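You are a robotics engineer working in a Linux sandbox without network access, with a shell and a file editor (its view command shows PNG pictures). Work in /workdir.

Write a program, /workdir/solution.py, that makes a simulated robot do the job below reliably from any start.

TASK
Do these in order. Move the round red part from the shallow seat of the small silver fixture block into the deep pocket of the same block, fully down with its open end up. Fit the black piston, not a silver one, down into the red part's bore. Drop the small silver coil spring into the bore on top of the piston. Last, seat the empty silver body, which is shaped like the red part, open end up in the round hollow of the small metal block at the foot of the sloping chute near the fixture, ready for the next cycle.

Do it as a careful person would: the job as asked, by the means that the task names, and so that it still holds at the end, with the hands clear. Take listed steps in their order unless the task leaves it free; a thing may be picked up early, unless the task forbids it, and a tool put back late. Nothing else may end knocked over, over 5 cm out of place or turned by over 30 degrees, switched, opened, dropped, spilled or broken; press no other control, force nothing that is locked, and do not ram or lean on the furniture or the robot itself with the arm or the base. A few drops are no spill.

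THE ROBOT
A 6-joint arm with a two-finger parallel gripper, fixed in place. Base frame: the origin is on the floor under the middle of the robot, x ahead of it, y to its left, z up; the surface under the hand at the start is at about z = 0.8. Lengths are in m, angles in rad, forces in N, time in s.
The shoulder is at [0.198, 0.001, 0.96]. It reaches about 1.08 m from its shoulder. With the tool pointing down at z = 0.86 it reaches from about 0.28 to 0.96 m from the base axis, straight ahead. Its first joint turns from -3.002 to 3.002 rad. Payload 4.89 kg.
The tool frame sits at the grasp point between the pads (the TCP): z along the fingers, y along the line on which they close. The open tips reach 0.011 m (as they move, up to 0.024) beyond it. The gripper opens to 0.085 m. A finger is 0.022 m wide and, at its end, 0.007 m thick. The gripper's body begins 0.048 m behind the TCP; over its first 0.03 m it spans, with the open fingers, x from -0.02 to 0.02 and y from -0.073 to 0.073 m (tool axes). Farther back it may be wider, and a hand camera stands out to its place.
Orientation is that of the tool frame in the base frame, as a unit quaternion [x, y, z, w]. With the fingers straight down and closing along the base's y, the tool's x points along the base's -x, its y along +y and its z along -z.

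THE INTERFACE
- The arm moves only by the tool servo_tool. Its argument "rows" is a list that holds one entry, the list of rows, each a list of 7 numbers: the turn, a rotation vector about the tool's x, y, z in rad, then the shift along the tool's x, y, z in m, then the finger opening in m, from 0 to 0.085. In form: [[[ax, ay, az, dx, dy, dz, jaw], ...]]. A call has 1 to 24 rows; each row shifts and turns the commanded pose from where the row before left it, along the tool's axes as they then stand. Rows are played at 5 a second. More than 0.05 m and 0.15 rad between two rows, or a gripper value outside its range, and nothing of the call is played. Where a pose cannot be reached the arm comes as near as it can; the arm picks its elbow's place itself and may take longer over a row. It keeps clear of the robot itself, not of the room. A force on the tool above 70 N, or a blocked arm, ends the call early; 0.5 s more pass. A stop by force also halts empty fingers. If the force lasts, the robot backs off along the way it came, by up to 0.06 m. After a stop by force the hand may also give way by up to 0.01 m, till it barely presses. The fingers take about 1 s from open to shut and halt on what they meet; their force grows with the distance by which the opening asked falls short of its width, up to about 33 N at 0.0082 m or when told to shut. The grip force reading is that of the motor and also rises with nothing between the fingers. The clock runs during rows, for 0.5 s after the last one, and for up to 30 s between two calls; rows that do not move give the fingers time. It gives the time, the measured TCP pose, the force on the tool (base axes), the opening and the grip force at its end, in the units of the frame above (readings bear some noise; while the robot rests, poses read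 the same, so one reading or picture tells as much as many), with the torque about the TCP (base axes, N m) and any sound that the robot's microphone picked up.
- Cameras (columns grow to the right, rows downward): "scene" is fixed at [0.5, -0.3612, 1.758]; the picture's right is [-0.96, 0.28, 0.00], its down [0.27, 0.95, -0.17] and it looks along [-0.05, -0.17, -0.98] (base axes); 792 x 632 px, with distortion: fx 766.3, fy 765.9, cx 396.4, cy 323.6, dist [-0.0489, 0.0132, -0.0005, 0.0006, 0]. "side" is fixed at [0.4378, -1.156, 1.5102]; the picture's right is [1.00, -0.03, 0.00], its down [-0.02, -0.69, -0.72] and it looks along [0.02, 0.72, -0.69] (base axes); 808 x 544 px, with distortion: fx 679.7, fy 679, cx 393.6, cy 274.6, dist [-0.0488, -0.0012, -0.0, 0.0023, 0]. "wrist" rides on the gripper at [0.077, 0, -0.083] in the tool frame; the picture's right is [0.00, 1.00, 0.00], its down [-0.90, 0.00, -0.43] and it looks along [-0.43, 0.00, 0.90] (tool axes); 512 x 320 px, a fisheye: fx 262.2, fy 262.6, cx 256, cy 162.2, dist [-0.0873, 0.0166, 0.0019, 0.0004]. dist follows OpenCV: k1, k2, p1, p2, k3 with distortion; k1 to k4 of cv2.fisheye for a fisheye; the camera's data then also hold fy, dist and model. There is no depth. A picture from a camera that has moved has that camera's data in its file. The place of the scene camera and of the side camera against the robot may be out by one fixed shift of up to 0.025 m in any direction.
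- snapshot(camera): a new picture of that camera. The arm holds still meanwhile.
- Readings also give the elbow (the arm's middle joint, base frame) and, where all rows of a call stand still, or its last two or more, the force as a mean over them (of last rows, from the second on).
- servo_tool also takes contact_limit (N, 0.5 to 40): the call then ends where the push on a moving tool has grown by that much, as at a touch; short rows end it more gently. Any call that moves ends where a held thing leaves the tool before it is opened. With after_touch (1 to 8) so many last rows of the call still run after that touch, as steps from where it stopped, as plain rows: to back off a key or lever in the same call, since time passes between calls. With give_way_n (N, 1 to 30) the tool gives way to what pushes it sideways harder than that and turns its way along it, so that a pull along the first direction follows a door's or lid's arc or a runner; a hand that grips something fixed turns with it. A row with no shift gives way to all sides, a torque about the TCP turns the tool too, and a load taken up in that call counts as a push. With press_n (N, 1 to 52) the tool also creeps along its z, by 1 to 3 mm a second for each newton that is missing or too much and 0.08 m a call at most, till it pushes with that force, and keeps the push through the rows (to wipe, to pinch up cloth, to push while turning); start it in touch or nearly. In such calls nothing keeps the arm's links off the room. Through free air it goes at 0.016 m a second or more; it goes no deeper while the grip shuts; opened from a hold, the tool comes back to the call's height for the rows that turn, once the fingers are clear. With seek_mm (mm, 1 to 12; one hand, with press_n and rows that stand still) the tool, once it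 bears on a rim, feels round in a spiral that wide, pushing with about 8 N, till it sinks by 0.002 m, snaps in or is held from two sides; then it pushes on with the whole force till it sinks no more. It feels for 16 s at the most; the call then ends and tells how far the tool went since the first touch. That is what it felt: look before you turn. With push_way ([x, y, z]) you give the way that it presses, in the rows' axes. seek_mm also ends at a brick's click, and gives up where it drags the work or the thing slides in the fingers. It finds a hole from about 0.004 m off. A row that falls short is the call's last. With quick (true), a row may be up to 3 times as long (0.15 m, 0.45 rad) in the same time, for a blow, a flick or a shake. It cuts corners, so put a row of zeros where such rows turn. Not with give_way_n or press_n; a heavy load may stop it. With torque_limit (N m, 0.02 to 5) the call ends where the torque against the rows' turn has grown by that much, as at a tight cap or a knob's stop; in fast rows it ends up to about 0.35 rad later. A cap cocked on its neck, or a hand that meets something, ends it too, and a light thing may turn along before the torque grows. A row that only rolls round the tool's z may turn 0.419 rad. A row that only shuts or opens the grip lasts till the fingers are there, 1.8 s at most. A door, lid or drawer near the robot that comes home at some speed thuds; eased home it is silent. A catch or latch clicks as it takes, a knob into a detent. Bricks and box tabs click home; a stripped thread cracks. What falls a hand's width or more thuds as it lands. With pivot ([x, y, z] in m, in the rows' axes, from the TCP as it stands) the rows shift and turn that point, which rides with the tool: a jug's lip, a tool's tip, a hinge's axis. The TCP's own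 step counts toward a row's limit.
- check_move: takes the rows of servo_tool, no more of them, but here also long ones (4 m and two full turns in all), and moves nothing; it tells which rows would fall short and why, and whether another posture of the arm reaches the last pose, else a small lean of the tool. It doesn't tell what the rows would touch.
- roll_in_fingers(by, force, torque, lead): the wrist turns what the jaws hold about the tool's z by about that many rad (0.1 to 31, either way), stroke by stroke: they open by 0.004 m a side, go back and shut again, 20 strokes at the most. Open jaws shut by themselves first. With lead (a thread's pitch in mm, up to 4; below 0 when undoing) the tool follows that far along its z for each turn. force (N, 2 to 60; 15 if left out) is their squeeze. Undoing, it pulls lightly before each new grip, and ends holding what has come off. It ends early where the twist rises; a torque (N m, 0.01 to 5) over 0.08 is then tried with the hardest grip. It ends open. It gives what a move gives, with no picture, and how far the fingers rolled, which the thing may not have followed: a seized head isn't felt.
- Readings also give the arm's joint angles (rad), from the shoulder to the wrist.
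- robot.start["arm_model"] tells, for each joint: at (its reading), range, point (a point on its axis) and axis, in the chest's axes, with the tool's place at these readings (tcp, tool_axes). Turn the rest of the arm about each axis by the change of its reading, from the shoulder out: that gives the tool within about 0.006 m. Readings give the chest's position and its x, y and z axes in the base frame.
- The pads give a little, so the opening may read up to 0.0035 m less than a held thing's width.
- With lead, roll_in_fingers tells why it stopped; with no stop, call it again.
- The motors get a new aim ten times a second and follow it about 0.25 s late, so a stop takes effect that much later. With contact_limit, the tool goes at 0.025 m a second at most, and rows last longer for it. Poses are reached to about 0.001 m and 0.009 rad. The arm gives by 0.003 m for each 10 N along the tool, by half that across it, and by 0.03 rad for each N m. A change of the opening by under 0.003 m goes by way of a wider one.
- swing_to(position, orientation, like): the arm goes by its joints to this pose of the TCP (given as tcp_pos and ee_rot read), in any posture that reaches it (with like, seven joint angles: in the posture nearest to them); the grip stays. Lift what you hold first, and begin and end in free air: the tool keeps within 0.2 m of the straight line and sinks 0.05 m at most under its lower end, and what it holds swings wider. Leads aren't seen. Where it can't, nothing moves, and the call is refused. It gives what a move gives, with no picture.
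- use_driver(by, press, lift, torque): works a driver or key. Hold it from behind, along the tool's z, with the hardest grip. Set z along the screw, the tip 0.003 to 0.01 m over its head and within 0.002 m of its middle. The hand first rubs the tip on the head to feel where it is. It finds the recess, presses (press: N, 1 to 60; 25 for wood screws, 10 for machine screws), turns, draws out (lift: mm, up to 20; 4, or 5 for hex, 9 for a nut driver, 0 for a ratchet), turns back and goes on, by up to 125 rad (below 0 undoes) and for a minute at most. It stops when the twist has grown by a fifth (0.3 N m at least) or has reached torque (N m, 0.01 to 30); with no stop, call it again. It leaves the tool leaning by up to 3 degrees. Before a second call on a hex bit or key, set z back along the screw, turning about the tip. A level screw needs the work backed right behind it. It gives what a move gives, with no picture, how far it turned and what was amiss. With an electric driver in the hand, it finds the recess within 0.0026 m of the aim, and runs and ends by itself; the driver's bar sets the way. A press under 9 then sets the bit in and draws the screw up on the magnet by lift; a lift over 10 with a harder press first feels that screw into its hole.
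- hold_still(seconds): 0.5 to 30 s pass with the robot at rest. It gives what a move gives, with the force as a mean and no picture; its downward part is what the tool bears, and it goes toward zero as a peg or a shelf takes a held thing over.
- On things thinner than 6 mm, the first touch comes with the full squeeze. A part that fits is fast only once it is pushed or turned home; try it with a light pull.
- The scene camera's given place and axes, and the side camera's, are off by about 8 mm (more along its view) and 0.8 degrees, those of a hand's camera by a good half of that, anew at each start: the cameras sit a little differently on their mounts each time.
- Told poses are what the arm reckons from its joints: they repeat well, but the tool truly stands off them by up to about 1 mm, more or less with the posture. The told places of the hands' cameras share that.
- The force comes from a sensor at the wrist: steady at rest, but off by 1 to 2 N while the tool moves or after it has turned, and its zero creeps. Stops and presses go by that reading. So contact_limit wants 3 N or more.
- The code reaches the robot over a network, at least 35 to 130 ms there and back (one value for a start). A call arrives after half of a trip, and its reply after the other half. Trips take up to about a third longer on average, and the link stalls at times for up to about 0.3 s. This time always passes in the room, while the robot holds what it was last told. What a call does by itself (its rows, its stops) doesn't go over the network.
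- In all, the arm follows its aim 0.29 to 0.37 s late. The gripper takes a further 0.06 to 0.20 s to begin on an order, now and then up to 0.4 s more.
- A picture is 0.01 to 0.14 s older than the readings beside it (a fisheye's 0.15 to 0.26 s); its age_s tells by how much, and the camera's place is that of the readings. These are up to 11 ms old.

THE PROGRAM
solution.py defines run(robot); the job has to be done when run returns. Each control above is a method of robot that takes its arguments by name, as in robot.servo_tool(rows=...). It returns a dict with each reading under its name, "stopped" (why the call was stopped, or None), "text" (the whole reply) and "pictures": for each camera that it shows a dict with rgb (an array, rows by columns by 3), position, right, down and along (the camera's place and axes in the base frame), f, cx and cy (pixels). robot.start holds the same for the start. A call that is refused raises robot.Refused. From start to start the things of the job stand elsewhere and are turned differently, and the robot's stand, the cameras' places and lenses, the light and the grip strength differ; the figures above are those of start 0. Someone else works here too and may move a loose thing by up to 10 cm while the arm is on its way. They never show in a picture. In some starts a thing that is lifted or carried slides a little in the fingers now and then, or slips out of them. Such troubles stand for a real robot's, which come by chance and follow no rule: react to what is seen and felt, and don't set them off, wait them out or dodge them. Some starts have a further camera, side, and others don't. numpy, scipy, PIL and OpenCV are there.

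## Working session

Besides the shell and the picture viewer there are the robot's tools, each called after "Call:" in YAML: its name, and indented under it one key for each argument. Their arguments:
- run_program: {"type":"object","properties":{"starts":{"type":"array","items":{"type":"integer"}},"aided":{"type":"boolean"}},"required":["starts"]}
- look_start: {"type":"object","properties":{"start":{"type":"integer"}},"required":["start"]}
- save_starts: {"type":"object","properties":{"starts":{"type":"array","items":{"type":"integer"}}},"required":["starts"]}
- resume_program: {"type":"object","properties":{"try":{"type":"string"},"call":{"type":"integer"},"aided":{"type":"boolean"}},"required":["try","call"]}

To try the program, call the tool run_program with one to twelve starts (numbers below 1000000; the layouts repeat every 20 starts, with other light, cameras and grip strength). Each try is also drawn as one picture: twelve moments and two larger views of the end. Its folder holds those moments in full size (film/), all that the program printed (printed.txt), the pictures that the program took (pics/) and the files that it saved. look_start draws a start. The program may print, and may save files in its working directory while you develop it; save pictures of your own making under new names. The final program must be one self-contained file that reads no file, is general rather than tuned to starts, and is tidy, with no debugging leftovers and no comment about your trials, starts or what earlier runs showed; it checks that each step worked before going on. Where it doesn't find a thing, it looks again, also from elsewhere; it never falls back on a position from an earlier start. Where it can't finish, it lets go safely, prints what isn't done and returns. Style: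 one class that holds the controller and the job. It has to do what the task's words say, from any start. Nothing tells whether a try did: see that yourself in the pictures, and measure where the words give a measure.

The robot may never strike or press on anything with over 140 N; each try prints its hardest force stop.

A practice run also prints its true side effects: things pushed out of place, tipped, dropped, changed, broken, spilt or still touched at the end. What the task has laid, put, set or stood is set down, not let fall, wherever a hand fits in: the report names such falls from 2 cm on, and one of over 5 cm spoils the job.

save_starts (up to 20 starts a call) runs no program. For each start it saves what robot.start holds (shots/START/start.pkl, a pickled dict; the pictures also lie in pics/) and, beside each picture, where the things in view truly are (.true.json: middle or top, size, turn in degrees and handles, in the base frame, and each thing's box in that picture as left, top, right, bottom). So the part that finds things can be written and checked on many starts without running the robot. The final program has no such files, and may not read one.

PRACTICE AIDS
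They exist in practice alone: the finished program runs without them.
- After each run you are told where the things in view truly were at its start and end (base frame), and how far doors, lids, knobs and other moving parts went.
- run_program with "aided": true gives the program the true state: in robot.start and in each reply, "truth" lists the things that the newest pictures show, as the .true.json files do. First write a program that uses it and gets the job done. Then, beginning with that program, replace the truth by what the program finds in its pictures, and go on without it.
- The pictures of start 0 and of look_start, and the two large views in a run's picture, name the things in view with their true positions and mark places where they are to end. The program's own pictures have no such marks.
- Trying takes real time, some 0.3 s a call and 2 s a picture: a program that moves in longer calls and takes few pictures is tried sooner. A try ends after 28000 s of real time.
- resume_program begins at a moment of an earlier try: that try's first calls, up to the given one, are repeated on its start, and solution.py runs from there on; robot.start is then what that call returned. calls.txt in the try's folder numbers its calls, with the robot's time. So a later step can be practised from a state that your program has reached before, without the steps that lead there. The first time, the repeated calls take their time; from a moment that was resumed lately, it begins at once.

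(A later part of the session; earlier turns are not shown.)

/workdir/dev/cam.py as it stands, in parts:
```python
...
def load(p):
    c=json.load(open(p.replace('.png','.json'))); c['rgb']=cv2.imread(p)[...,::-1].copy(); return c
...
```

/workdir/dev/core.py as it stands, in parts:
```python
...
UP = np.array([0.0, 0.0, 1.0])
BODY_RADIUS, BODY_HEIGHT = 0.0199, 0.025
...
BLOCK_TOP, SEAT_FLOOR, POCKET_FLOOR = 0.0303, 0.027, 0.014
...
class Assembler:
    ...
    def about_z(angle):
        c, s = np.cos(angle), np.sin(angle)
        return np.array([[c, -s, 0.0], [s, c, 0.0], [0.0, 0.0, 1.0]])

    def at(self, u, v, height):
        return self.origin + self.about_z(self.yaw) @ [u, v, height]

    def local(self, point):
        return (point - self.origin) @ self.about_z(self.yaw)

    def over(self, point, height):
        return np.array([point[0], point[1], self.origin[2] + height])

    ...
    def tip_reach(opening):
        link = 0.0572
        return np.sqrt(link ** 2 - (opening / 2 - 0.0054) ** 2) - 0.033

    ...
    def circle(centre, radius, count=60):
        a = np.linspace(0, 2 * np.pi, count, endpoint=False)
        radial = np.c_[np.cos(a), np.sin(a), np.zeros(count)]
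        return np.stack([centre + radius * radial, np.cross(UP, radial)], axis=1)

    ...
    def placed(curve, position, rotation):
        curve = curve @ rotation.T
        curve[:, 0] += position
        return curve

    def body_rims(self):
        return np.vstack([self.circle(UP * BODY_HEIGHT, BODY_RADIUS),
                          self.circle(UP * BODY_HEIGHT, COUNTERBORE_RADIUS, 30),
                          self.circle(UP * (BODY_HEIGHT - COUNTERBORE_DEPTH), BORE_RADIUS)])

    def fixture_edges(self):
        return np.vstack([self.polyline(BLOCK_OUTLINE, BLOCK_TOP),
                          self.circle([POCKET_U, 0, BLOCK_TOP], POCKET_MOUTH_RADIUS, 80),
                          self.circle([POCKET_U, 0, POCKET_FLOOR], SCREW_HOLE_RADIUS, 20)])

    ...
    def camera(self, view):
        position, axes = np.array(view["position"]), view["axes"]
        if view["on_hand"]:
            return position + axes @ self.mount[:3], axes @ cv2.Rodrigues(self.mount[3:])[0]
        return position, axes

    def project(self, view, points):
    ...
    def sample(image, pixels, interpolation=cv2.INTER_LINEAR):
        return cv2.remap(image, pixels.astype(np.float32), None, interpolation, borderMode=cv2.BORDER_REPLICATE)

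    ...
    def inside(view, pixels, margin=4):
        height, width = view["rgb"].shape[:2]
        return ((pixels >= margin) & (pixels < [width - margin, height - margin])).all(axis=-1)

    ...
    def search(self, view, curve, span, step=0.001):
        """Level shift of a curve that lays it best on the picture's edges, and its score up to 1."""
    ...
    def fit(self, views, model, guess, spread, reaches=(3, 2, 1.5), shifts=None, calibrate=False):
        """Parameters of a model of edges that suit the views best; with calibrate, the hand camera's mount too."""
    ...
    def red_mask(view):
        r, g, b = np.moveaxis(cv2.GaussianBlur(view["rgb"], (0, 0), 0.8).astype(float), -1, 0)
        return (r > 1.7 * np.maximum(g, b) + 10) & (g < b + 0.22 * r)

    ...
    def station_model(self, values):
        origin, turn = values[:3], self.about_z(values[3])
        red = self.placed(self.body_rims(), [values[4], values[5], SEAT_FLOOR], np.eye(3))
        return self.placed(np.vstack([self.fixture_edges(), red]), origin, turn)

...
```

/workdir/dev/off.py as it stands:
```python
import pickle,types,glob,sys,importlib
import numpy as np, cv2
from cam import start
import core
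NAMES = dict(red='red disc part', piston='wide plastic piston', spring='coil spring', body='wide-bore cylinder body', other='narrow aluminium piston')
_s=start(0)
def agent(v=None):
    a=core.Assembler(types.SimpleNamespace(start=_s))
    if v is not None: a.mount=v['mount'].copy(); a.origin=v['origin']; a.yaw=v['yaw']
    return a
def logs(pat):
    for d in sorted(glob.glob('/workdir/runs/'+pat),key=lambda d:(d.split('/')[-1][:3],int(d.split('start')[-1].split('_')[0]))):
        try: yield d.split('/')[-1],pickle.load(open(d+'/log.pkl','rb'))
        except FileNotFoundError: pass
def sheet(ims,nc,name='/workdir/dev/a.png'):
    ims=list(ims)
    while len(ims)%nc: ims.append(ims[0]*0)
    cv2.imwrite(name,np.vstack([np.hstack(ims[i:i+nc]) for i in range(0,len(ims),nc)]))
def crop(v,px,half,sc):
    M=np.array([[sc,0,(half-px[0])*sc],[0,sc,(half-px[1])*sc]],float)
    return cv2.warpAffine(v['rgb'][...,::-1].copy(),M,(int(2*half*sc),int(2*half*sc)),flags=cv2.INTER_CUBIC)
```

View /workdir/start0/pics/000_scene.png

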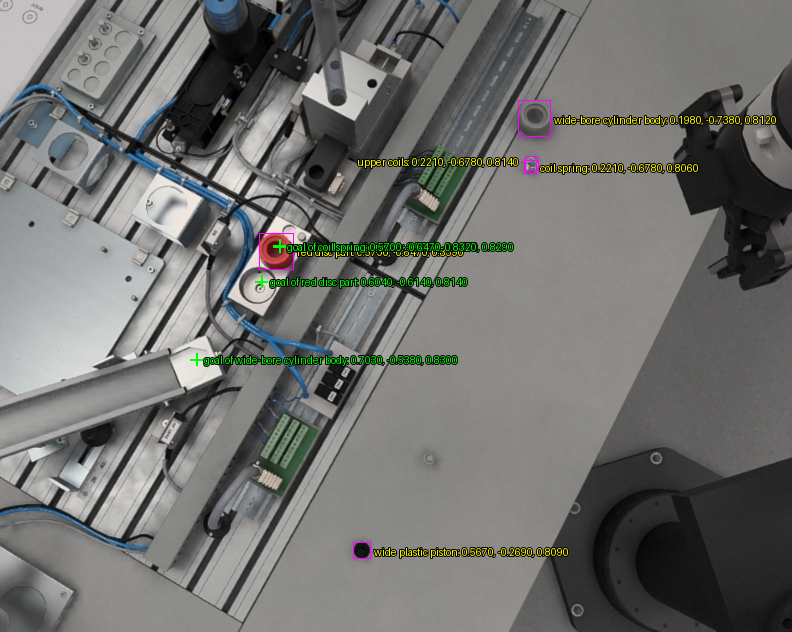

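```bash
cd /workdir/dev; cat > t.py <<'E'
from off import *
for name,L in logs('005_start6'):
    print([ (i,v['tag']) for i,v in enumerate(L)])
    sheet([v['rgb'][...,::-1] for v in L if v['tag'] in('station','survey','nest')],3)
E
python t.py; cat ../runs/005_start6/printed.txt | head -20;  cat ../runs/005_start10/printed.txt | head -12; cat ../runs/005_start7/printed.txt | head -12
```

```text
[(0, 'station'), (1, 'station'), (2, 'station'), (3, 'station'), (4, 'station'), (5, 'station'), (6, 'station'), (7, 'red gripped'), (8, 'red over'), (9, 'red in'), (10, 'red placed'), (11, 'nest'), (12, 'nest'), (13, 'survey'), (14, 'survey'), (15, 'survey'), (16, 'piston approach'), (17, 'piston close'), (18, 'piston gripped'), (19, 'piston lifted'), (20, 'piston over'), (21, 'piston in'), (22, 'piston placed'), (23, 'spring approach'), (24, 'spring close'), (25, 'spring gripped'), (26, 'spring lifted'), (27, 'spring over'), (28, 'spring in'), (29, 'spring placed'), (30, 'body approach'), (31, 'body close'), (32, 'body gripped'), (33, 'body lifted'), (34, 'body over'), (35, 'body in'), (36, 'body placed')]
overview 0.5956881747499234 [ 0.496133   -0.71770929  0.8       ] 0.7885988961103862
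mid 0.5723345330807807 [ 0.49880964 -0.72121523  0.8       ] 0.8409587736702161
cal [-0.003  0.001  0.   ] 0.61 [ 0.4989 -0.7179  0.7982  0.7814 -0.0032 -0.0034] [ 0.2  0.2 -8.   1.8  4.1  1.1]
cal [0. 0. 0.] 0.69 [ 0.499  -0.718   0.7982  0.7822 -0.0034 -0.0037] [ 0.6  0.1 -7.9  0.8  2.2  0.7]
cal [0.    0.001 0.   ] 0.49 [ 0.499  -0.718   0.7981  0.7863 -0.0041 -0.004 ] [ 0.1  0.1 -8.   1.2  4.  -2.7]
cal [0. 0. 0.] 0.61 [ 0.4993 -0.7182  0.798   0.7898 -0.0041 -0.0042] [ 0.4 -1.1 -7.6 -3.8  4.1 -7.1]
cal [-0.001  0.001  0.   ] 0.51 [ 0.4992 -0.7181  0.7978  0.7872 -0.0043 -0.0046] [ 0.4 -0.8 -7.6 -2.4  4.  -4.3]
touch [ 0.4992 -0.7181  0.8002  0.7871 -0.0041 -0.0046] [ 0.5  0.2 -9.7 -2.5  3.6 -4.3]
red [ 0.4996 -0.7242  0.8272] (array([ 0.499, -0.718,  0.839]), 0)
    red gripped [ 5.1 -0.  28.2] tilt 2 local [-0.002  0.     0.04 ] 0.04 44.1
    red over [ 4.9 -0.3 28. ] tilt 2 local [0.047 0.005 0.052] 0.04 43.8
    red in [ 6.   0.  27.8] tilt 4 local [0.048 0.006 0.042] 0.04 44.1
red free [0.0478 0.0012 0.0136]
red placed [0.0477 0.0014 0.014 ] [ 0.5319 -0.6833  0.8142] (array([ 0.535, -0.686,  0.835]), 27)
nest search [(array([-0.001,  0.006,  0.   ]), 0.4497535011201877), (array([0., 0., 0.]), 0.4766366276982041)]
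nest [ 0.1712 -0.0168  0.    ] -36.42112640777847
    piston gripped [-0.3 -0.1 26.2] tilt 0 local [0.082 0.267 0.01 ] 0.008 43.3
    piston lifted [-0.5 -0.2 27.3] tilt 0 local [0.082 0.267 0.044] 0.008 43.8
    piston over [ 0.2  0.1 27.1] tilt 6 local [0.047 0.001 0.054] 0.008 43.8
   down False [0.0476 0.0011 0.071 ]
overview 0.5295672147371163 [ 0.54301928 -0.68290298  0.8       ] 0.7552287576959599
mid 0.6091424088628893 [ 0.53827439 -0.67853847  0.8       ] 0.825041927775733
cal [ 0.004 -0.013  0.   ] 0.51 [ 0.5344 -0.6847  0.8024  0.8228  0.0029  0.0016] [-6.1  0.3 10.7 -4.4  2.4  3.9]
cal [0.003 0.003 0.   ] 0.55 [ 0.5352 -0.6828  0.8022  0.7959  0.0028  0.0009] [-9.7  5.  12.5 14.2 25.2  8.1]
cal [-0.003 -0.002  0.   ] 0.51 [ 5.348e-01 -6.837e-01  8.034e-01  7.867e-01  6.700e-03 -2.000e-04] [-3.6  4.6 17.6  6.6  1.7  8.9]
cal [-0.005 -0.004  0.   ] 0.59 [ 5.348e-01 -6.836e-01  8.034e-01  7.871e-01  6.800e-03 -1.000e-04] [-3.7  4.6 17.8  6.9  2.2  9. ]
cal [0. 0. 0.] 0.62 [ 0.5349 -0.6837  0.8036  0.7887  0.0068  0.0012] [-3.8  4.6 17.7  6.2  2.7  7.5]
touch [ 0.5349 -0.6837  0.8005  0.7887  0.0067  0.0013] [-3.8  3.2 20.5  6.1  2.8  7.5]
red [ 0.5388 -0.678   0.8275] (array([ 0.534, -0.683,  0.839]), 0)
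    red gripped [-0.1 -3.6 36.7] tilt 0 local [0.001 0.001 0.038] 0.0285 1.6
    red over [  1.5 -45.5  41.1] tilt 0 local [0.001 0.001 0.038] 0.0279 0.0

overview 0.5893086281975382 [ 0.53606377 -0.68897312  0.8       ] 0.7430273566735077
mid 0.784721069105367 [ 0.53680877 -0.68582563  0.8       ] 0.7779339417133944
cal [-0.001  0.001  0.   ] 0.8 [ 5.348e-01 -6.835e-01  8.007e-01  7.769e-01  2.000e-04  2.000e-04] [ 0.2 -2.2  2.2  2.2  2.1  0.7]
cal [0. 0. 0.] 0.86 [ 5.349e-01 -6.834e-01  8.007e-01  7.786e-01  1.000e-04  3.000e-04] [-0.1 -2.2  2.1  2.5  3.4  0.4]
cal [0.    0.001 0.   ] 0.67 [ 5.351e-01 -6.834e-01  8.009e-01  7.901e-01 -1.000e-04  3.000e-04] [ -1.3  -1.7   1.4   4.5   8.7 -10.5]
cal [0.    0.001 0.   ] 0.82 [ 5.349e-01 -6.832e-01  8.012e-01  7.896e-01  1.000e-04  3.000e-04] [-2.3 -1.2  1.3  7.2 13.2 -7.5]
cal [0. 0. 0.] 0.83 [ 5.349e-01 -6.832e-01  8.012e-01  7.900e-01  1.000e-04  3.000e-04] [-2.1 -1.2  1.3  6.9 12.1 -8.3]
touch [ 5.349e-01 -6.832e-01  7.998e-01  7.900e-01  1.000e-04  3.000e-04] [-2.1 -1.8  2.5  6.9 12.2 -8.3]
red [ 0.5347 -0.683   0.8268] (array([ 0.534, -0.683,  0.839]), 0)
    red gripped [ 0.3 -0.2 27.3] tilt 0 local [-0.     0.001  0.04 ] 0.0401 23.4
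    red over [ 0.1  0.1 27.9] tilt 0 local [0.048 0.001 0.052] 0.0401 23.6
    red in [ 0.3  0.4 27.2] tilt 0 local [0.048 0.001 0.027] 0.0401 24.2
```

View /workdir/dev/a.png

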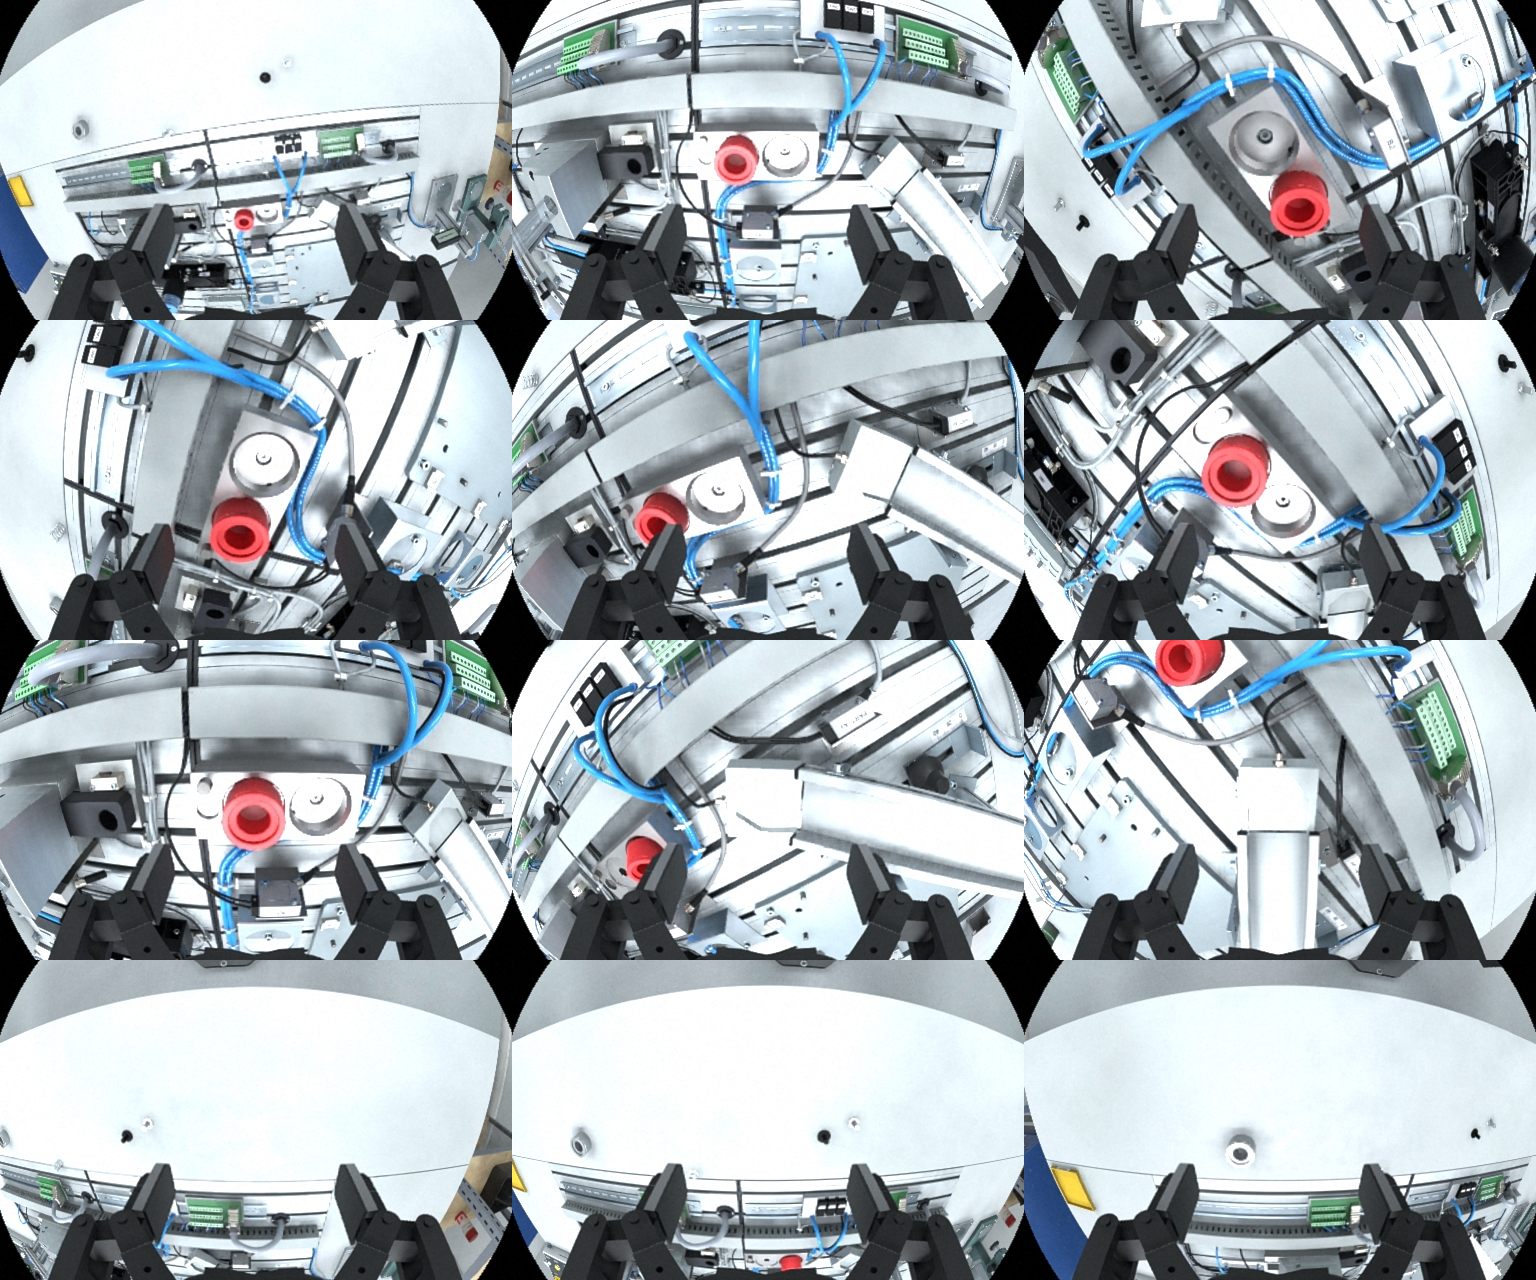

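```bash
cd /workdir/dev; cat > t.py <<'E'
from off import *
from core import *
import time
np.set_printoptions(precision=1,suppress=True,linewidth=200)
def blob(hull):
    m=cv2.moments(hull); return np.array([m['m10']/m['m00'],m['m01']/m['m00'],np.sqrt(m['m00'])])
def outline(a,v,foot):
    rims=np.vstack([a.circle(foot+UP*h,BODY_RADIUS,30) for h in (0.003,BODY_HEIGHT)])
    return cv2.convexHull(a.project(v,rims[:,0]).astype(np.float32))
for name,L in logs('00[45]*'):
    V=[v for v in L if v['tag']=='station']
    a=agent(V[1]); a.mount[:]=0
    V=V[1:]
    t0=time.time()
    foot=a.at(0,0,SEAT_FLOOR)
    seen=[]
    for v in V:
        e=blob(outline(a,v,foot))
        cs,_=cv2.findContours(a.red_mask(v).astype(np.uint8),cv2.RETR_EXTERNAL,cv2.CHAIN_APPROX_SIMPLE)
        bs=[blob(cv2.convexHull(c)) for c in cs if cv2.contourArea(c)>25]
        seen.append(min(bs,key=lambda b:np.linalg.norm(b-e)))
    def res(x):
        a.mount=x[2:]*([.006]*3+[.012]*3)
        f=foot+[x[0]*.02,x[1]*.02,0]
        e=np.concatenate([blob(outline(a,v,f))-s for v,s in zip(V,seen)])
        return np.r_[x,1.5*np.sign(e)*np.sqrt(np.log1p((e/1.5)**2))*1.5]
    r=least_squares(res,np.zeros(8),diff_step=None,jac=lambda x:np.array([(res(x+d)-res(x-d))/.02 for d in np.eye(8)*.01]).T)
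    res(r.x); a.origin=a.origin+[r.x[0]*.02,r.x[1]*.02,0]
    m0=a.mount.copy()
    yaws=a.yaw+np.radians(np.arange(-8,8.1,.5))
    sc=[sum(a.search(v,a.placed(a.fixture_edges(),a.origin,a.about_z(y)),0.001,.0005)[1] for v in V)/len(V) for y in yaws]
    a.yaw=yaws[np.argmax(sc)]
    vals=a.fit(V,a.station_model,np.r_[a.origin,a.yaw,0,0],[.005,.005,.001,.05,.001,.001],calibrate=True)
    T=np.array(V[0]['truth'][NAMES['red']]['centre'])
    print(name,(a.origin-T)[:2]*1e3,m0*1e3,round(max(sc),2),'|',(vals[:3]-[*T[:2],.8])*1e3,round(np.degrees(vals[3]),1),vals[4:]*1e3,a.mount*1e3,[round(a.search(v,a.station_model(vals),0)[1],2) for v in V],round(time.time()-t0,1))
E
python t.py
```

```text
004_start1 [ 0.3 -0.2] [ -1.5   4.3   1.8   8.5   7.3 -13.3] 0.82 | [ 0.4 -0.6 -0.1] 45.0 [0.  0.4] [-2.1  3.1  1.2  3.4 11.1  3.1] [0.86, 0.83, 0.88, 0.64, 0.84, 0.84] 0.9
004_start2 [0.5 0.1] [  1.6   2.1   4.1   2.6   0.4 -14.7] 0.83 | [ 0.5 -0.3 -0.1] 44.8 [0.  0.4] [ 1.6  0.2  3.6 -5.8  1.2 -1.8] [0.86, 0.82, 0.88, 0.67, 0.84, 0.85] 0.8
005_start3 [0.6 0.1] [  0.6   2.8   1.7   2.8   0.6 -12.8] 0.83 | [ 0.7 -0.1  0.1] 45.0 [-0.1  0.3] [0.2 2.1 1.1 0.5 3.8 1.7] [0.87, 0.83, 0.87, 0.68, 0.83, 0.85] 0.9
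005_start4 [ 0.4 -0.6] [ -6.1   1.5   6.   -1.    2.8 -16.4] 0.83 | [ 0.9 -1.   0.1] 45.1 [0.  0.4] [-7.3  0.6  6.4 -3.2 10.7 -9.8] [0.86, 0.86, 0.88, 0.67, 0.85, 0.86] 0.9
005_start5 [-1.  -0.7] [ 3.8  4.1  2.7 -6.9  3.8 -7.3] 0.84 | [-0.8 -1.1 -0. ] 44.8 [0.1 0.4] [  3.4   2.8   2.2 -13.    7.2   7.2] [0.88, 0.85, 0.87, 0.62, 0.85, 0.87] 1.0
005_start6 [-0.8  0.2] [-0.9  2.5 -9.6  4.4  9.6 -4.8] 0.73 | [ 0.2 -0.1 -0.3] 45.0 [0.1 0.2] [ 0.6  0.3 -9.5 -0.9  3.2 -3.7] [0.75, 0.84, 0.86, 0.61, 0.82, 0.73] 0.9
005_start7 [ 0.7 -0.2] [ -1.9  -1.4   1.2   8.    9.6 -22.8] 0.79 | [ 0.9 -0.2  0.2] 45.3 [0.1 0.3] [-2.1 -1.7  2.2  6.9 12.1 -8.3] [0.84, 0.8, 0.86, 0.67, 0.82, 0.83] 0.9
005_start8 [ 0.2 -0.4] [  2.6  -1.2  -0.7  -0.3   3.7 -15.2] 0.82 | [ 0.3 -0.4 -0. ] 44.9 [0.  0.4] [ 2.8 -1.9  1.1 -3.3  3.9  6.1] [0.88, 0.84, 0.88, 0.68, 0.84, 0.86] 0.9
005_start9 [-0.7 -0.4] [ -2.7   5.3  -9.   -7.8  -0.9 -15.3] 0.78 | [-0.2 -0.9 -0.4] 45.2 [0.1 0.3] [ -3.4   3.7  -9.1 -13.2   4.1  -6.3] [0.8, 0.79, 0.86, 0.6, 0.83, 0.8] 1.0
005_start10 [ 0.8 -0.1] [-3.2  3.4 21.6  5.2 -2.2 -7.1] 0.83 | [ 0.9 -0.6  0.5] 45.2 [0.  0.4] [-3.8  3.  20.5  5.2  2.9  7.9] [0.89, 0.87, 0.87, 0.68, 0.85, 0.86] 0.9
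005_start11 [-0.1 -0.4] [ -0.4   1.1   8.5   1.4  -4.7 -10.9] 0.8 | [ 0.1 -0.5  0.3] 44.9 [0.  0.4] [-0.3  0.1 10.4 -3.5 -3.8 11.8] [0.85, 0.81, 0.89, 0.68, 0.84, 0.84] 0.9
005_start12 [ 1.2 -0. ] [  3.1   3.2  -0.1   8.2  -1.2 -13.6] 0.82 | [ 1.3 -0.2 -0. ] 45.1 [0.1 0.4] [ 3.5  2.4  0.4  4.6 -3.2  4.2] [0.87, 0.81, 0.86, 0.67, 0.83, 0.85] 0.8
005_start13 [-0.1  0.4] [ -1.9   3.   -4.2   6.2   9.6 -15.9] 0.81 | [ 0.1  0.1 -0.1] 45.1 [-0.   0.4] [-2.1  2.  -5.5  4.  12.1  2.1] [0.88, 0.83, 0.87, 0.65, 0.82, 0.87] 1.0
005_start14 [-0.9  0.1] [ -1.8   1.9  -0.6   3.2  -2.3 -21.7] 0.81 | [-0.4 -0.5 -0.1] 45.1 [0.1 0.4] [ -2.4   1.2  -0.4   2.7   2.8 -12.5] [0.84, 0.84, 0.89, 0.62, 0.82, 0.84] 1.0
```

```bash
cd /workdir/dev; cat > t2.py <<'E'
from off import *
from core import *
ims=[]
for name,L in logs('00[45]*'):
    for v in L:
        if v['tag']!='spring close': continue
        a=agent(v)
        if abs(v['mount'][2])>.009 and name[-2:] in('t6','10'): a.origin=np.array([*L[0]['truth'][NAMES['red']]['centre'][:2],.8])
        c=a.local(np.array(v['truth'][NAMES['spring']]['centre']))
        if np.hypot(*(c-a.local(v['pose'][0]))[:2])>.01: continue
        t=np.arange(-60,60)*.0005
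        U,W=np.meshgrid(c[0]+np.arange(-160,160)*.0005,c[1]-t)
        P=a.origin+np.dstack([U,W,0*U])@a.about_z(a.yaw).T
        px=a.project(v,P)
        g=v['rgb'].astype(np.float32).mean(2)
        d=cv2.GaussianBlur(g,(0,0),.8)-cv2.GaussianBlur(g,(0,0),1.8)
        o=a.sample(d,px); o=o-ndimage.median_filter(o,size=(1,101))
        e=np.sqrt(cv2.GaussianBlur(o*o,(0,0),1.2)); n=np.median(e)
        im=a.sample(v['rgb'],px)[:,100:220,::-1]; e=e[:,100:220]
        m=np.dstack([(e>k)*255 for k in (max(3*n,1.2),max(3*n,2.5),5)]).astype(np.uint8)
        print(name,c.round(3),round(n,2),e.max().round(1))
        ims.append(cv2.resize(np.hstack([im,m]),None,fx=1.5,fy=1.5))
sheet(ims,4)
E
python t2.py
```

```text
004_start1 [-0.092  0.233  0.006] 0.53 26.3
004_start1 [-0.062  0.227  0.006] 0.52 21.5
004_start1 [0.019 0.235 0.006] 0.54 24.3
004_start2 [0.14  0.401 0.005] 0.26 26.3
005_start3 [0.014 0.341 0.006] 0.24 27.4
005_start4 [-0.058  0.357  0.005] 0.34 28.0
005_start5 [0.158 0.209 0.005] 0.41 31.5
005_start6 [-0.116  0.197  0.006] 0.37 36.7
005_start7 [-0.019  0.213  0.006] 0.6 25.0
005_start8 [-0.228  0.408  0.006] 0.3 30.0
005_start9 [0.253 0.235 0.006] 0.39 18.9
005_start11 [-0.13   0.335  0.006] 0.27 26.1
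005_start11 [-0.179  0.324  0.008] 0.26 30.7
005_start12 [0.171 0.22  0.007] 0.24 20.3
005_start12 [0.066 0.238 0.007] 0.24 24.1
005_start13 [-0.037  0.394  0.006] 0.52 26.6
005_start14 [-0.227  0.233  0.006] 0.26 26.4
```

View /workdir/dev/a.png

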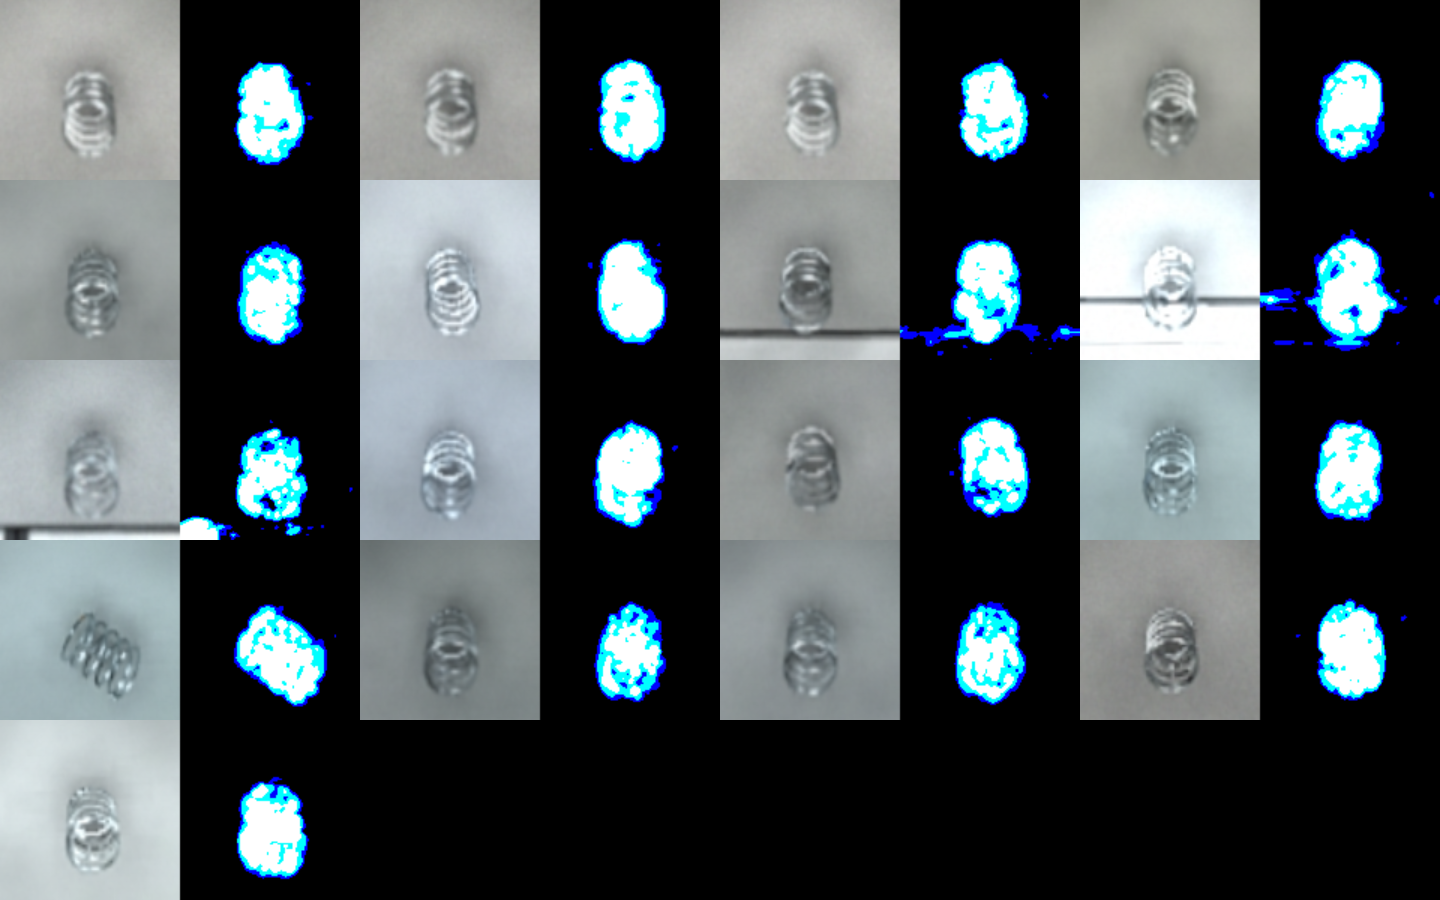

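```bash
cd /workdir/dev; cat > vis.py <<'E'
from core import *
import core
SHAPES = {
    "black piston": [(0.010, 0.0, 0.003), (0.004, 0.003, 0.019)],
    "silver piston": [(0.008, 0.0, 0.003), (0.004, 0.003, 0.019)],
    "spring": [(0.008, 0.0, 0.020)],
    "silver body": [(BODY_RADIUS, 0.0, BODY_HEIGHT)],
}
TABLE_STRIP=(0.16,0.48)
class A(Assembler):
    def cast(self, view, pixels, z):
        lens = np.array([[view["f"], 0, view["cx"]], [0, view.get("fy", view["f"]), view["cy"]], [0, 0, 1]])
        undistort = cv2.fisheye.undistortPoints if view.get("model") == "fisheye" else cv2.undistortPoints
        pixels = np.array(pixels, float)
        flat = undistort(pixels.reshape(-1, 1, 2), lens, np.array(view.get("dist", np.zeros(5)), float))
        position, axes = self.camera(view)
        rays = flat.reshape(pixels.shape) @ axes[:, :2].T + axes[:, 2]
        return position + rays * (z - position[2]) / np.minimum(rays[..., 2:], -1e-3)

    def marks(self, view):
        if "marks" not in view:
            grey = view["rgb"].mean(axis=2, dtype=np.float32)
            pixels = np.dstack(np.indices(grey.shape)[::-1])
            ground = self.cast(view, pixels, self.origin[2])
            fine = cv2.GaussianBlur(grey, (0, 0), 0.8)
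            layers = np.dstack([fine, fine - cv2.GaussianBlur(grey, (0, 0), 1.8)])
            along = self.about_z(self.yaw)[:, 0]
            plain = np.median([self.sample(layers, self.project(view, ground + along * step))
                               for step in np.linspace(-0.036, 0.036, 13)], axis=0)
            eye = self.camera(view)[0]
            position, rotation = view["pose"]
            start, rays = (eye - position) @ rotation, (ground - eye) @ rotation
            x, y, _ = np.moveaxis(start + rays * (self.tip_reach(view["opening"]) - start[2]) / rays[..., 2:], -1, 0)
            v = self.local(ground)[..., 1]
            seen = ((x > 0.015) | ((x > -0.02) & (abs(y) < view["opening"] / 2 - 0.004))) \
                & (np.linalg.norm(pixels - [view["cx"], view["cy"]], axis=2) < 0.85 * view["f"]) \
                & (TABLE_STRIP[0] < v) & (v < TABLE_STRIP[1])
            energy = np.sqrt(cv2.GaussianBlur((layers - plain)[..., 1] ** 2, (0, 0), 1.2))
            floor = max(1.0, 2.5 * np.median(energy[seen])) if seen.any() else 1.0
            view["marks"] = {"texture": (np.clip((energy - floor) / 2, 0, 1) * seen).astype(np.float32),
                             "dark": (np.clip((0.6 - fine / (plain[..., 0] + 1)) / 0.2, 0, 1) * seen).astype(np.float32), "seen":seen}
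        return view["marks"]

    def spots(self, view):
        mask = cv2.morphologyEx((self.marks(view)["texture"] > 0.3).astype(np.uint8), cv2.MORPH_CLOSE, np.ones((5, 5)))
        _, _, stats, centres = cv2.connectedComponentsWithStats(mask)
        return [self.over(self.cast(view, centre, self.origin[2] + 0.01), 0)
                for area, centre in zip(stats[1:, cv2.CC_STAT_AREA], centres[1:]) if area > 40]

    def silhouette_search(self, views, name, foot, rotation, span=0.015, step=0.0005):
        half, extra = 48, round(span / step)
        if name=="silver body": half=80
        centre = foot + rotation[:, 2] * SHAPES[name][-1][2] / 2
        ticks = np.arange(-half - extra, half + extra + 1) * step
        grid = centre + np.dstack([*np.meshgrid(ticks, ticks), np.zeros((len(ticks),) * 2)])
        kind = "dark" if name == "black piston" else "texture"
        scores = 0.0
        for view in views:
            eye = self.camera(view)[0]
            shape = np.zeros((2 * half + 1,) * 2, np.uint8)
            for radius, *ends in SHAPES[name]:
                rays = self.placed(np.vstack([self.circle(UP * end, radius, 24) for end in ends]), foot, rotation)[:, 0] - eye
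                cells = (eye - centre + rays * (centre[2] - eye[2]) / rays[:, 2:])[:, :2] / step + half
                cv2.fillConvexPoly(shape, cv2.convexHull(np.round(cells * 16).astype(np.int32)), 255, cv2.LINE_AA, 4)
            pixel = np.linalg.norm(centre - eye) / view["f"] / step
            shape = cv2.GaussianBlur(shape.astype(np.float32) / 255, (0, 0), pixel * (0.8 if kind == "dark" else 1.6))
            if kind == "texture":
                shape = np.minimum(4 * shape, 1)
            patch = self.sample(self.marks(view)[kind], self.project(view, grid))
            common = cv2.matchTemplate(patch, shape, cv2.TM_CCORR)
            scores += 2 * common / (2 * common + cv2.matchTemplate(patch, shape, cv2.TM_SQDIFF)) / len(views)
        scores = ndimage.zoom(scores, (10 * extra + 1) / len(scores))
        row, column = np.unravel_index(scores.argmax(), scores.shape)
        return float(scores.max()), foot + np.array([column / 5 - extra, row / 5 - extra, 0]) * step
E
cat > t3.py <<'E'
import core,vis,time
core.Assembler=vis.A
from off import *
from vis import *
np.set_printoptions(precision=2,suppress=True,linewidth=200)
KN={'piston':'black piston','other':'silver piston','spring':'spring','body':'silver body'}
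R=[];ims=[]
for name,L in logs('00[45]*'):
    for i,v in enumerate(L):
        tg=v['tag'].split()[-1]
        if tg not in('survey','approach','close'): continue
        a=agent(v); t0=time.time(); sp=a.spots(v); t1=time.time()-t0
        T={k:a.over(v['truth'][NAMES[k]]['centre'],0) for k in KN if NAMES[k] in v['truth']}
        used=set()
        for s in sp:
            k=min(T,key=lambda k:np.linalg.norm(T[k]-s))
            if np.linalg.norm(T[k]-s)>.03: k=None
            sc={};er=None
            for kk,n in KN.items():
                if kk=='body':
                    sh,q=a.search(v,a.placed(a.body_rims(),s,np.eye(3)),.025); p=s+sh
                else: q,p=a.silhouette_search([v],n,s,np.eye(3))
                sc[kk]=q
                if kk==k: er=(p-T[k])@a.about_z(a.yaw)*1e3
            full=k is not None and a.sample(a.marks(v)['seen'].astype(np.float32),a.project(v,np.vstack([a.circle(T[k]+UP*h,.022 if k=='body' else .011)[:,0] for h in(0,.022)])[None])).min()>.5
            R.append((name,i,tg,k,full,sc,er,a.local(s))); used.add(k)
        for k in T:
            px=a.project(v,T[k]+UP*.01)
            if k not in used and a.inside(v,px) and a.marks(v)['seen'][int(px[1]),int(px[0])]: print('missed',name,i,tg,k,px)
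print(t1)
pickle.dump(R,open('R.pkl','wb'))
for tg in('survey','approach','close'):
    for k in list(KN)+[None]:
        r=[x for x in R if x[2]==tg and x[3]==k and (x[4] or k is None)]
        if not r: continue
        S=np.array([[x[5][kk] for kk in KN] for x in r])
        print(tg,k,len(r),'min',S.min(0),'med',np.median(S,0),'max',S.max(0),'spr-oth',np.percentile(S[:,2]-S[:,1],[0,10,50,90,100]) if k in('spring','other') else '', ('err',np.median([x[6][:2] for x in r],0),np.percentile(np.abs([x[6][:2] for x in r]),90,axis=0)) if k else '')
E
time python t3.py
```

```text
missed 005_start5 14 survey body [175.52 194.13]
missed 005_start5 23 approach spring [249.28 137.52]
missed 005_start6 13 survey other [145.46 164.56]
missed 005_start6 14 survey spring [179.59 216.57]
missed 005_start6 15 survey other [468.09 164.61]
missed 005_start11 14 survey piston [280.82 209.76]
missed 005_start12 24 close spring [353.54 175.69]
0.1920759677886963
survey piston 20 min [0.7  0.61 0.74 0.41] med [0.94 0.69 0.83 0.44] max [0.97 0.78 0.87 0.5 ] spr-oth  ('err', array([-0.14,  0.14]), array([1.75, 1.86]))
survey other 29 min [0.   0.7  0.55 0.17] med [0.   0.89 0.96 0.24] max [0.03 0.95 0.99 0.39] spr-oth [-0.15 -0.07  0.08  0.12  0.13] ('err', array([ 0.37, -0.44]), array([2.88, 1.49]))
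survey spring 21 min [0.   0.84 0.94 0.17] med [0.   0.89 0.97 0.26] max [0.02 0.96 0.99 0.41] spr-oth [-0.01  0.01  0.08  0.12  0.12] ('err', array([0.37, 0.38]), array([1.88, 1.22]))
survey body 19 min [0.12 0.46 0.52 0.73] med [0.53 0.51 0.61 0.81] max [0.9  0.63 0.77 0.92] spr-oth  ('err', array([-0.35, -0.5 ]), array([1.2 , 2.14]))
survey None 161 min [0.   0.21 0.18 0.07] med [0.   0.52 0.5  0.28] max [0.59 0.82 0.94 0.71] spr-oth  
approach piston 18 min [0.95 0.65 0.83 0.32] med [0.97 0.68 0.85 0.35] max [0.98 0.71 0.87 0.38] spr-oth  ('err', array([-0.07, -0.12]), array([0.66, 0.62]))
approach other 18 min [0.   0.69 0.75 0.1 ] med [0.   0.94 0.88 0.15] max [0.03 0.99 0.96 0.25] spr-oth [-0.17 -0.15 -0.09  0.06  0.08] ('err', array([ 0.1 , -0.52]), array([1.98, 1.59]))
approach spring 25 min [0.   0.69 0.82 0.12] med [0.   0.84 0.96 0.18] max [0.55 0.91 0.98 0.32] spr-oth [0.03 0.05 0.12 0.15 0.16] ('err', array([-0.05, -0.29]), array([2.26, 2.29]))
approach body 17 min [0.17 0.4  0.51 0.46] med [0.6  0.47 0.56 0.88] max [0.72 0.57 0.66 0.91] spr-oth  ('err', array([-0.03,  0.21]), array([0.81, 0.95]))
approach None 236 min [0.   0.15 0.11 0.04] med [0.   0.43 0.41 0.24] max [0.6  0.88 0.94 0.74] spr-oth  
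close piston 15 min [0.96 0.63 0.82 0.21] med [0.97 0.67 0.86 0.23] max [0.98 0.72 0.9  0.28] spr-oth  ('err', array([-0.21, -0.2 ]), array([0.71, 0.67]))
close other 8 min [0.   0.74 0.6  0.08] med [0.   0.95 0.79 0.12] max [0.02 0.97 0.92 0.13] spr-oth [-0.18 -0.18 -0.16 -0.03 -0.03] ('err', array([-0.3, -0.5]), array([0.96, 1.06]))
close spring 20 min [0.   0.68 0.71 0.11] med [0.   0.82 0.98 0.15] max [0.29 0.85 0.99 0.32] spr-oth [0.02 0.12 0.15 0.17 0.18] ('err', array([-0.01, -0.42]), array([0.89, 1.53]))
close body 17 min [0.14 0.37 0.5  0.75] med [0.8  0.49 0.61 0.89] max [0.92 0.51 0.62 0.92] spr-oth  ('err', array([-0.09, -0.22]), array([1.04, 1.22]))
close None 105 min [0.   0.06 0.04 0.04] med [0.   0.39 0.35 0.26] max [0.55 0.86 0.96 0.58] spr-oth  
real	1m18.258s
user	1m16.379s
sys	0m3.748s
```

```bash
cd /workdir/dev; cat > t4.py <<'E'
import core,vis,time
core.Assembler=vis.A
from off import *
from vis import *
R=pickle.load(open('R.pkl','rb'))
N=[x for x in R if x[3] is None]
print(np.histogram([x[7][1] for x in N],[.1,.16,.17,.18,.19,.2,.25,.45,.5]))
for x in sorted(N,key=lambda x:-x[5]['spring'])[:8]: print(x[:3],x[7].round(3),round(x[5]['spring'],2))
W=[('005_start5',23),('005_start12',24),('005_start6',23),('005_start6',24)]+[x[:2] for x in R if x[2]=='close' and ((x[3]=='spring' and x[4] and x[5]['spring']<.9) or (x[3] is None and x[5]['spring']>.85))][:2]
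print(W)
ims=[]
for n,i in W:
    v=next(logs(n))[1][i]; a=agent(v); m=a.marks(v)
    ims+=[v['rgb'][:260,50:-50,::-1],(np.dstack([m['seen']*.3,m['texture'],m['dark']])*255).astype(np.uint8)[:260,50:-50]]
sheet(ims,4)
E
python t4.py
```

```text
(array([  0,   3, 148, 108, 195,   5,  10,  33]), array([0.1 , 0.16, 0.17, 0.18, 0.19, 0.2 , 0.25, 0.45, 0.5 ]))
('005_start12', 24, 'close') [0.133 0.218 0.   ] 0.96
('005_start3', 14, 'survey') [-0.056  0.183  0.   ] 0.94
('005_start7', 25, 'approach') [-0.047  0.182  0.   ] 0.94
('005_start13', 14, 'survey') [-0.043  0.185  0.   ] 0.93
('004_start1', 30, 'approach') [-0.041  0.185  0.   ] 0.93
('005_start7', 14, 'survey') [-0.052  0.187  0.   ] 0.92
('005_start9', 14, 'survey') [-0.058  0.184  0.   ] 0.92
('004_start1', 14, 'survey') [-0.061  0.182  0.   ] 0.92
[('005_start5', 23), ('005_start12', 24), ('005_start6', 23), ('005_start6', 24), ('005_start6', 24), ('005_start6', 24)]
```

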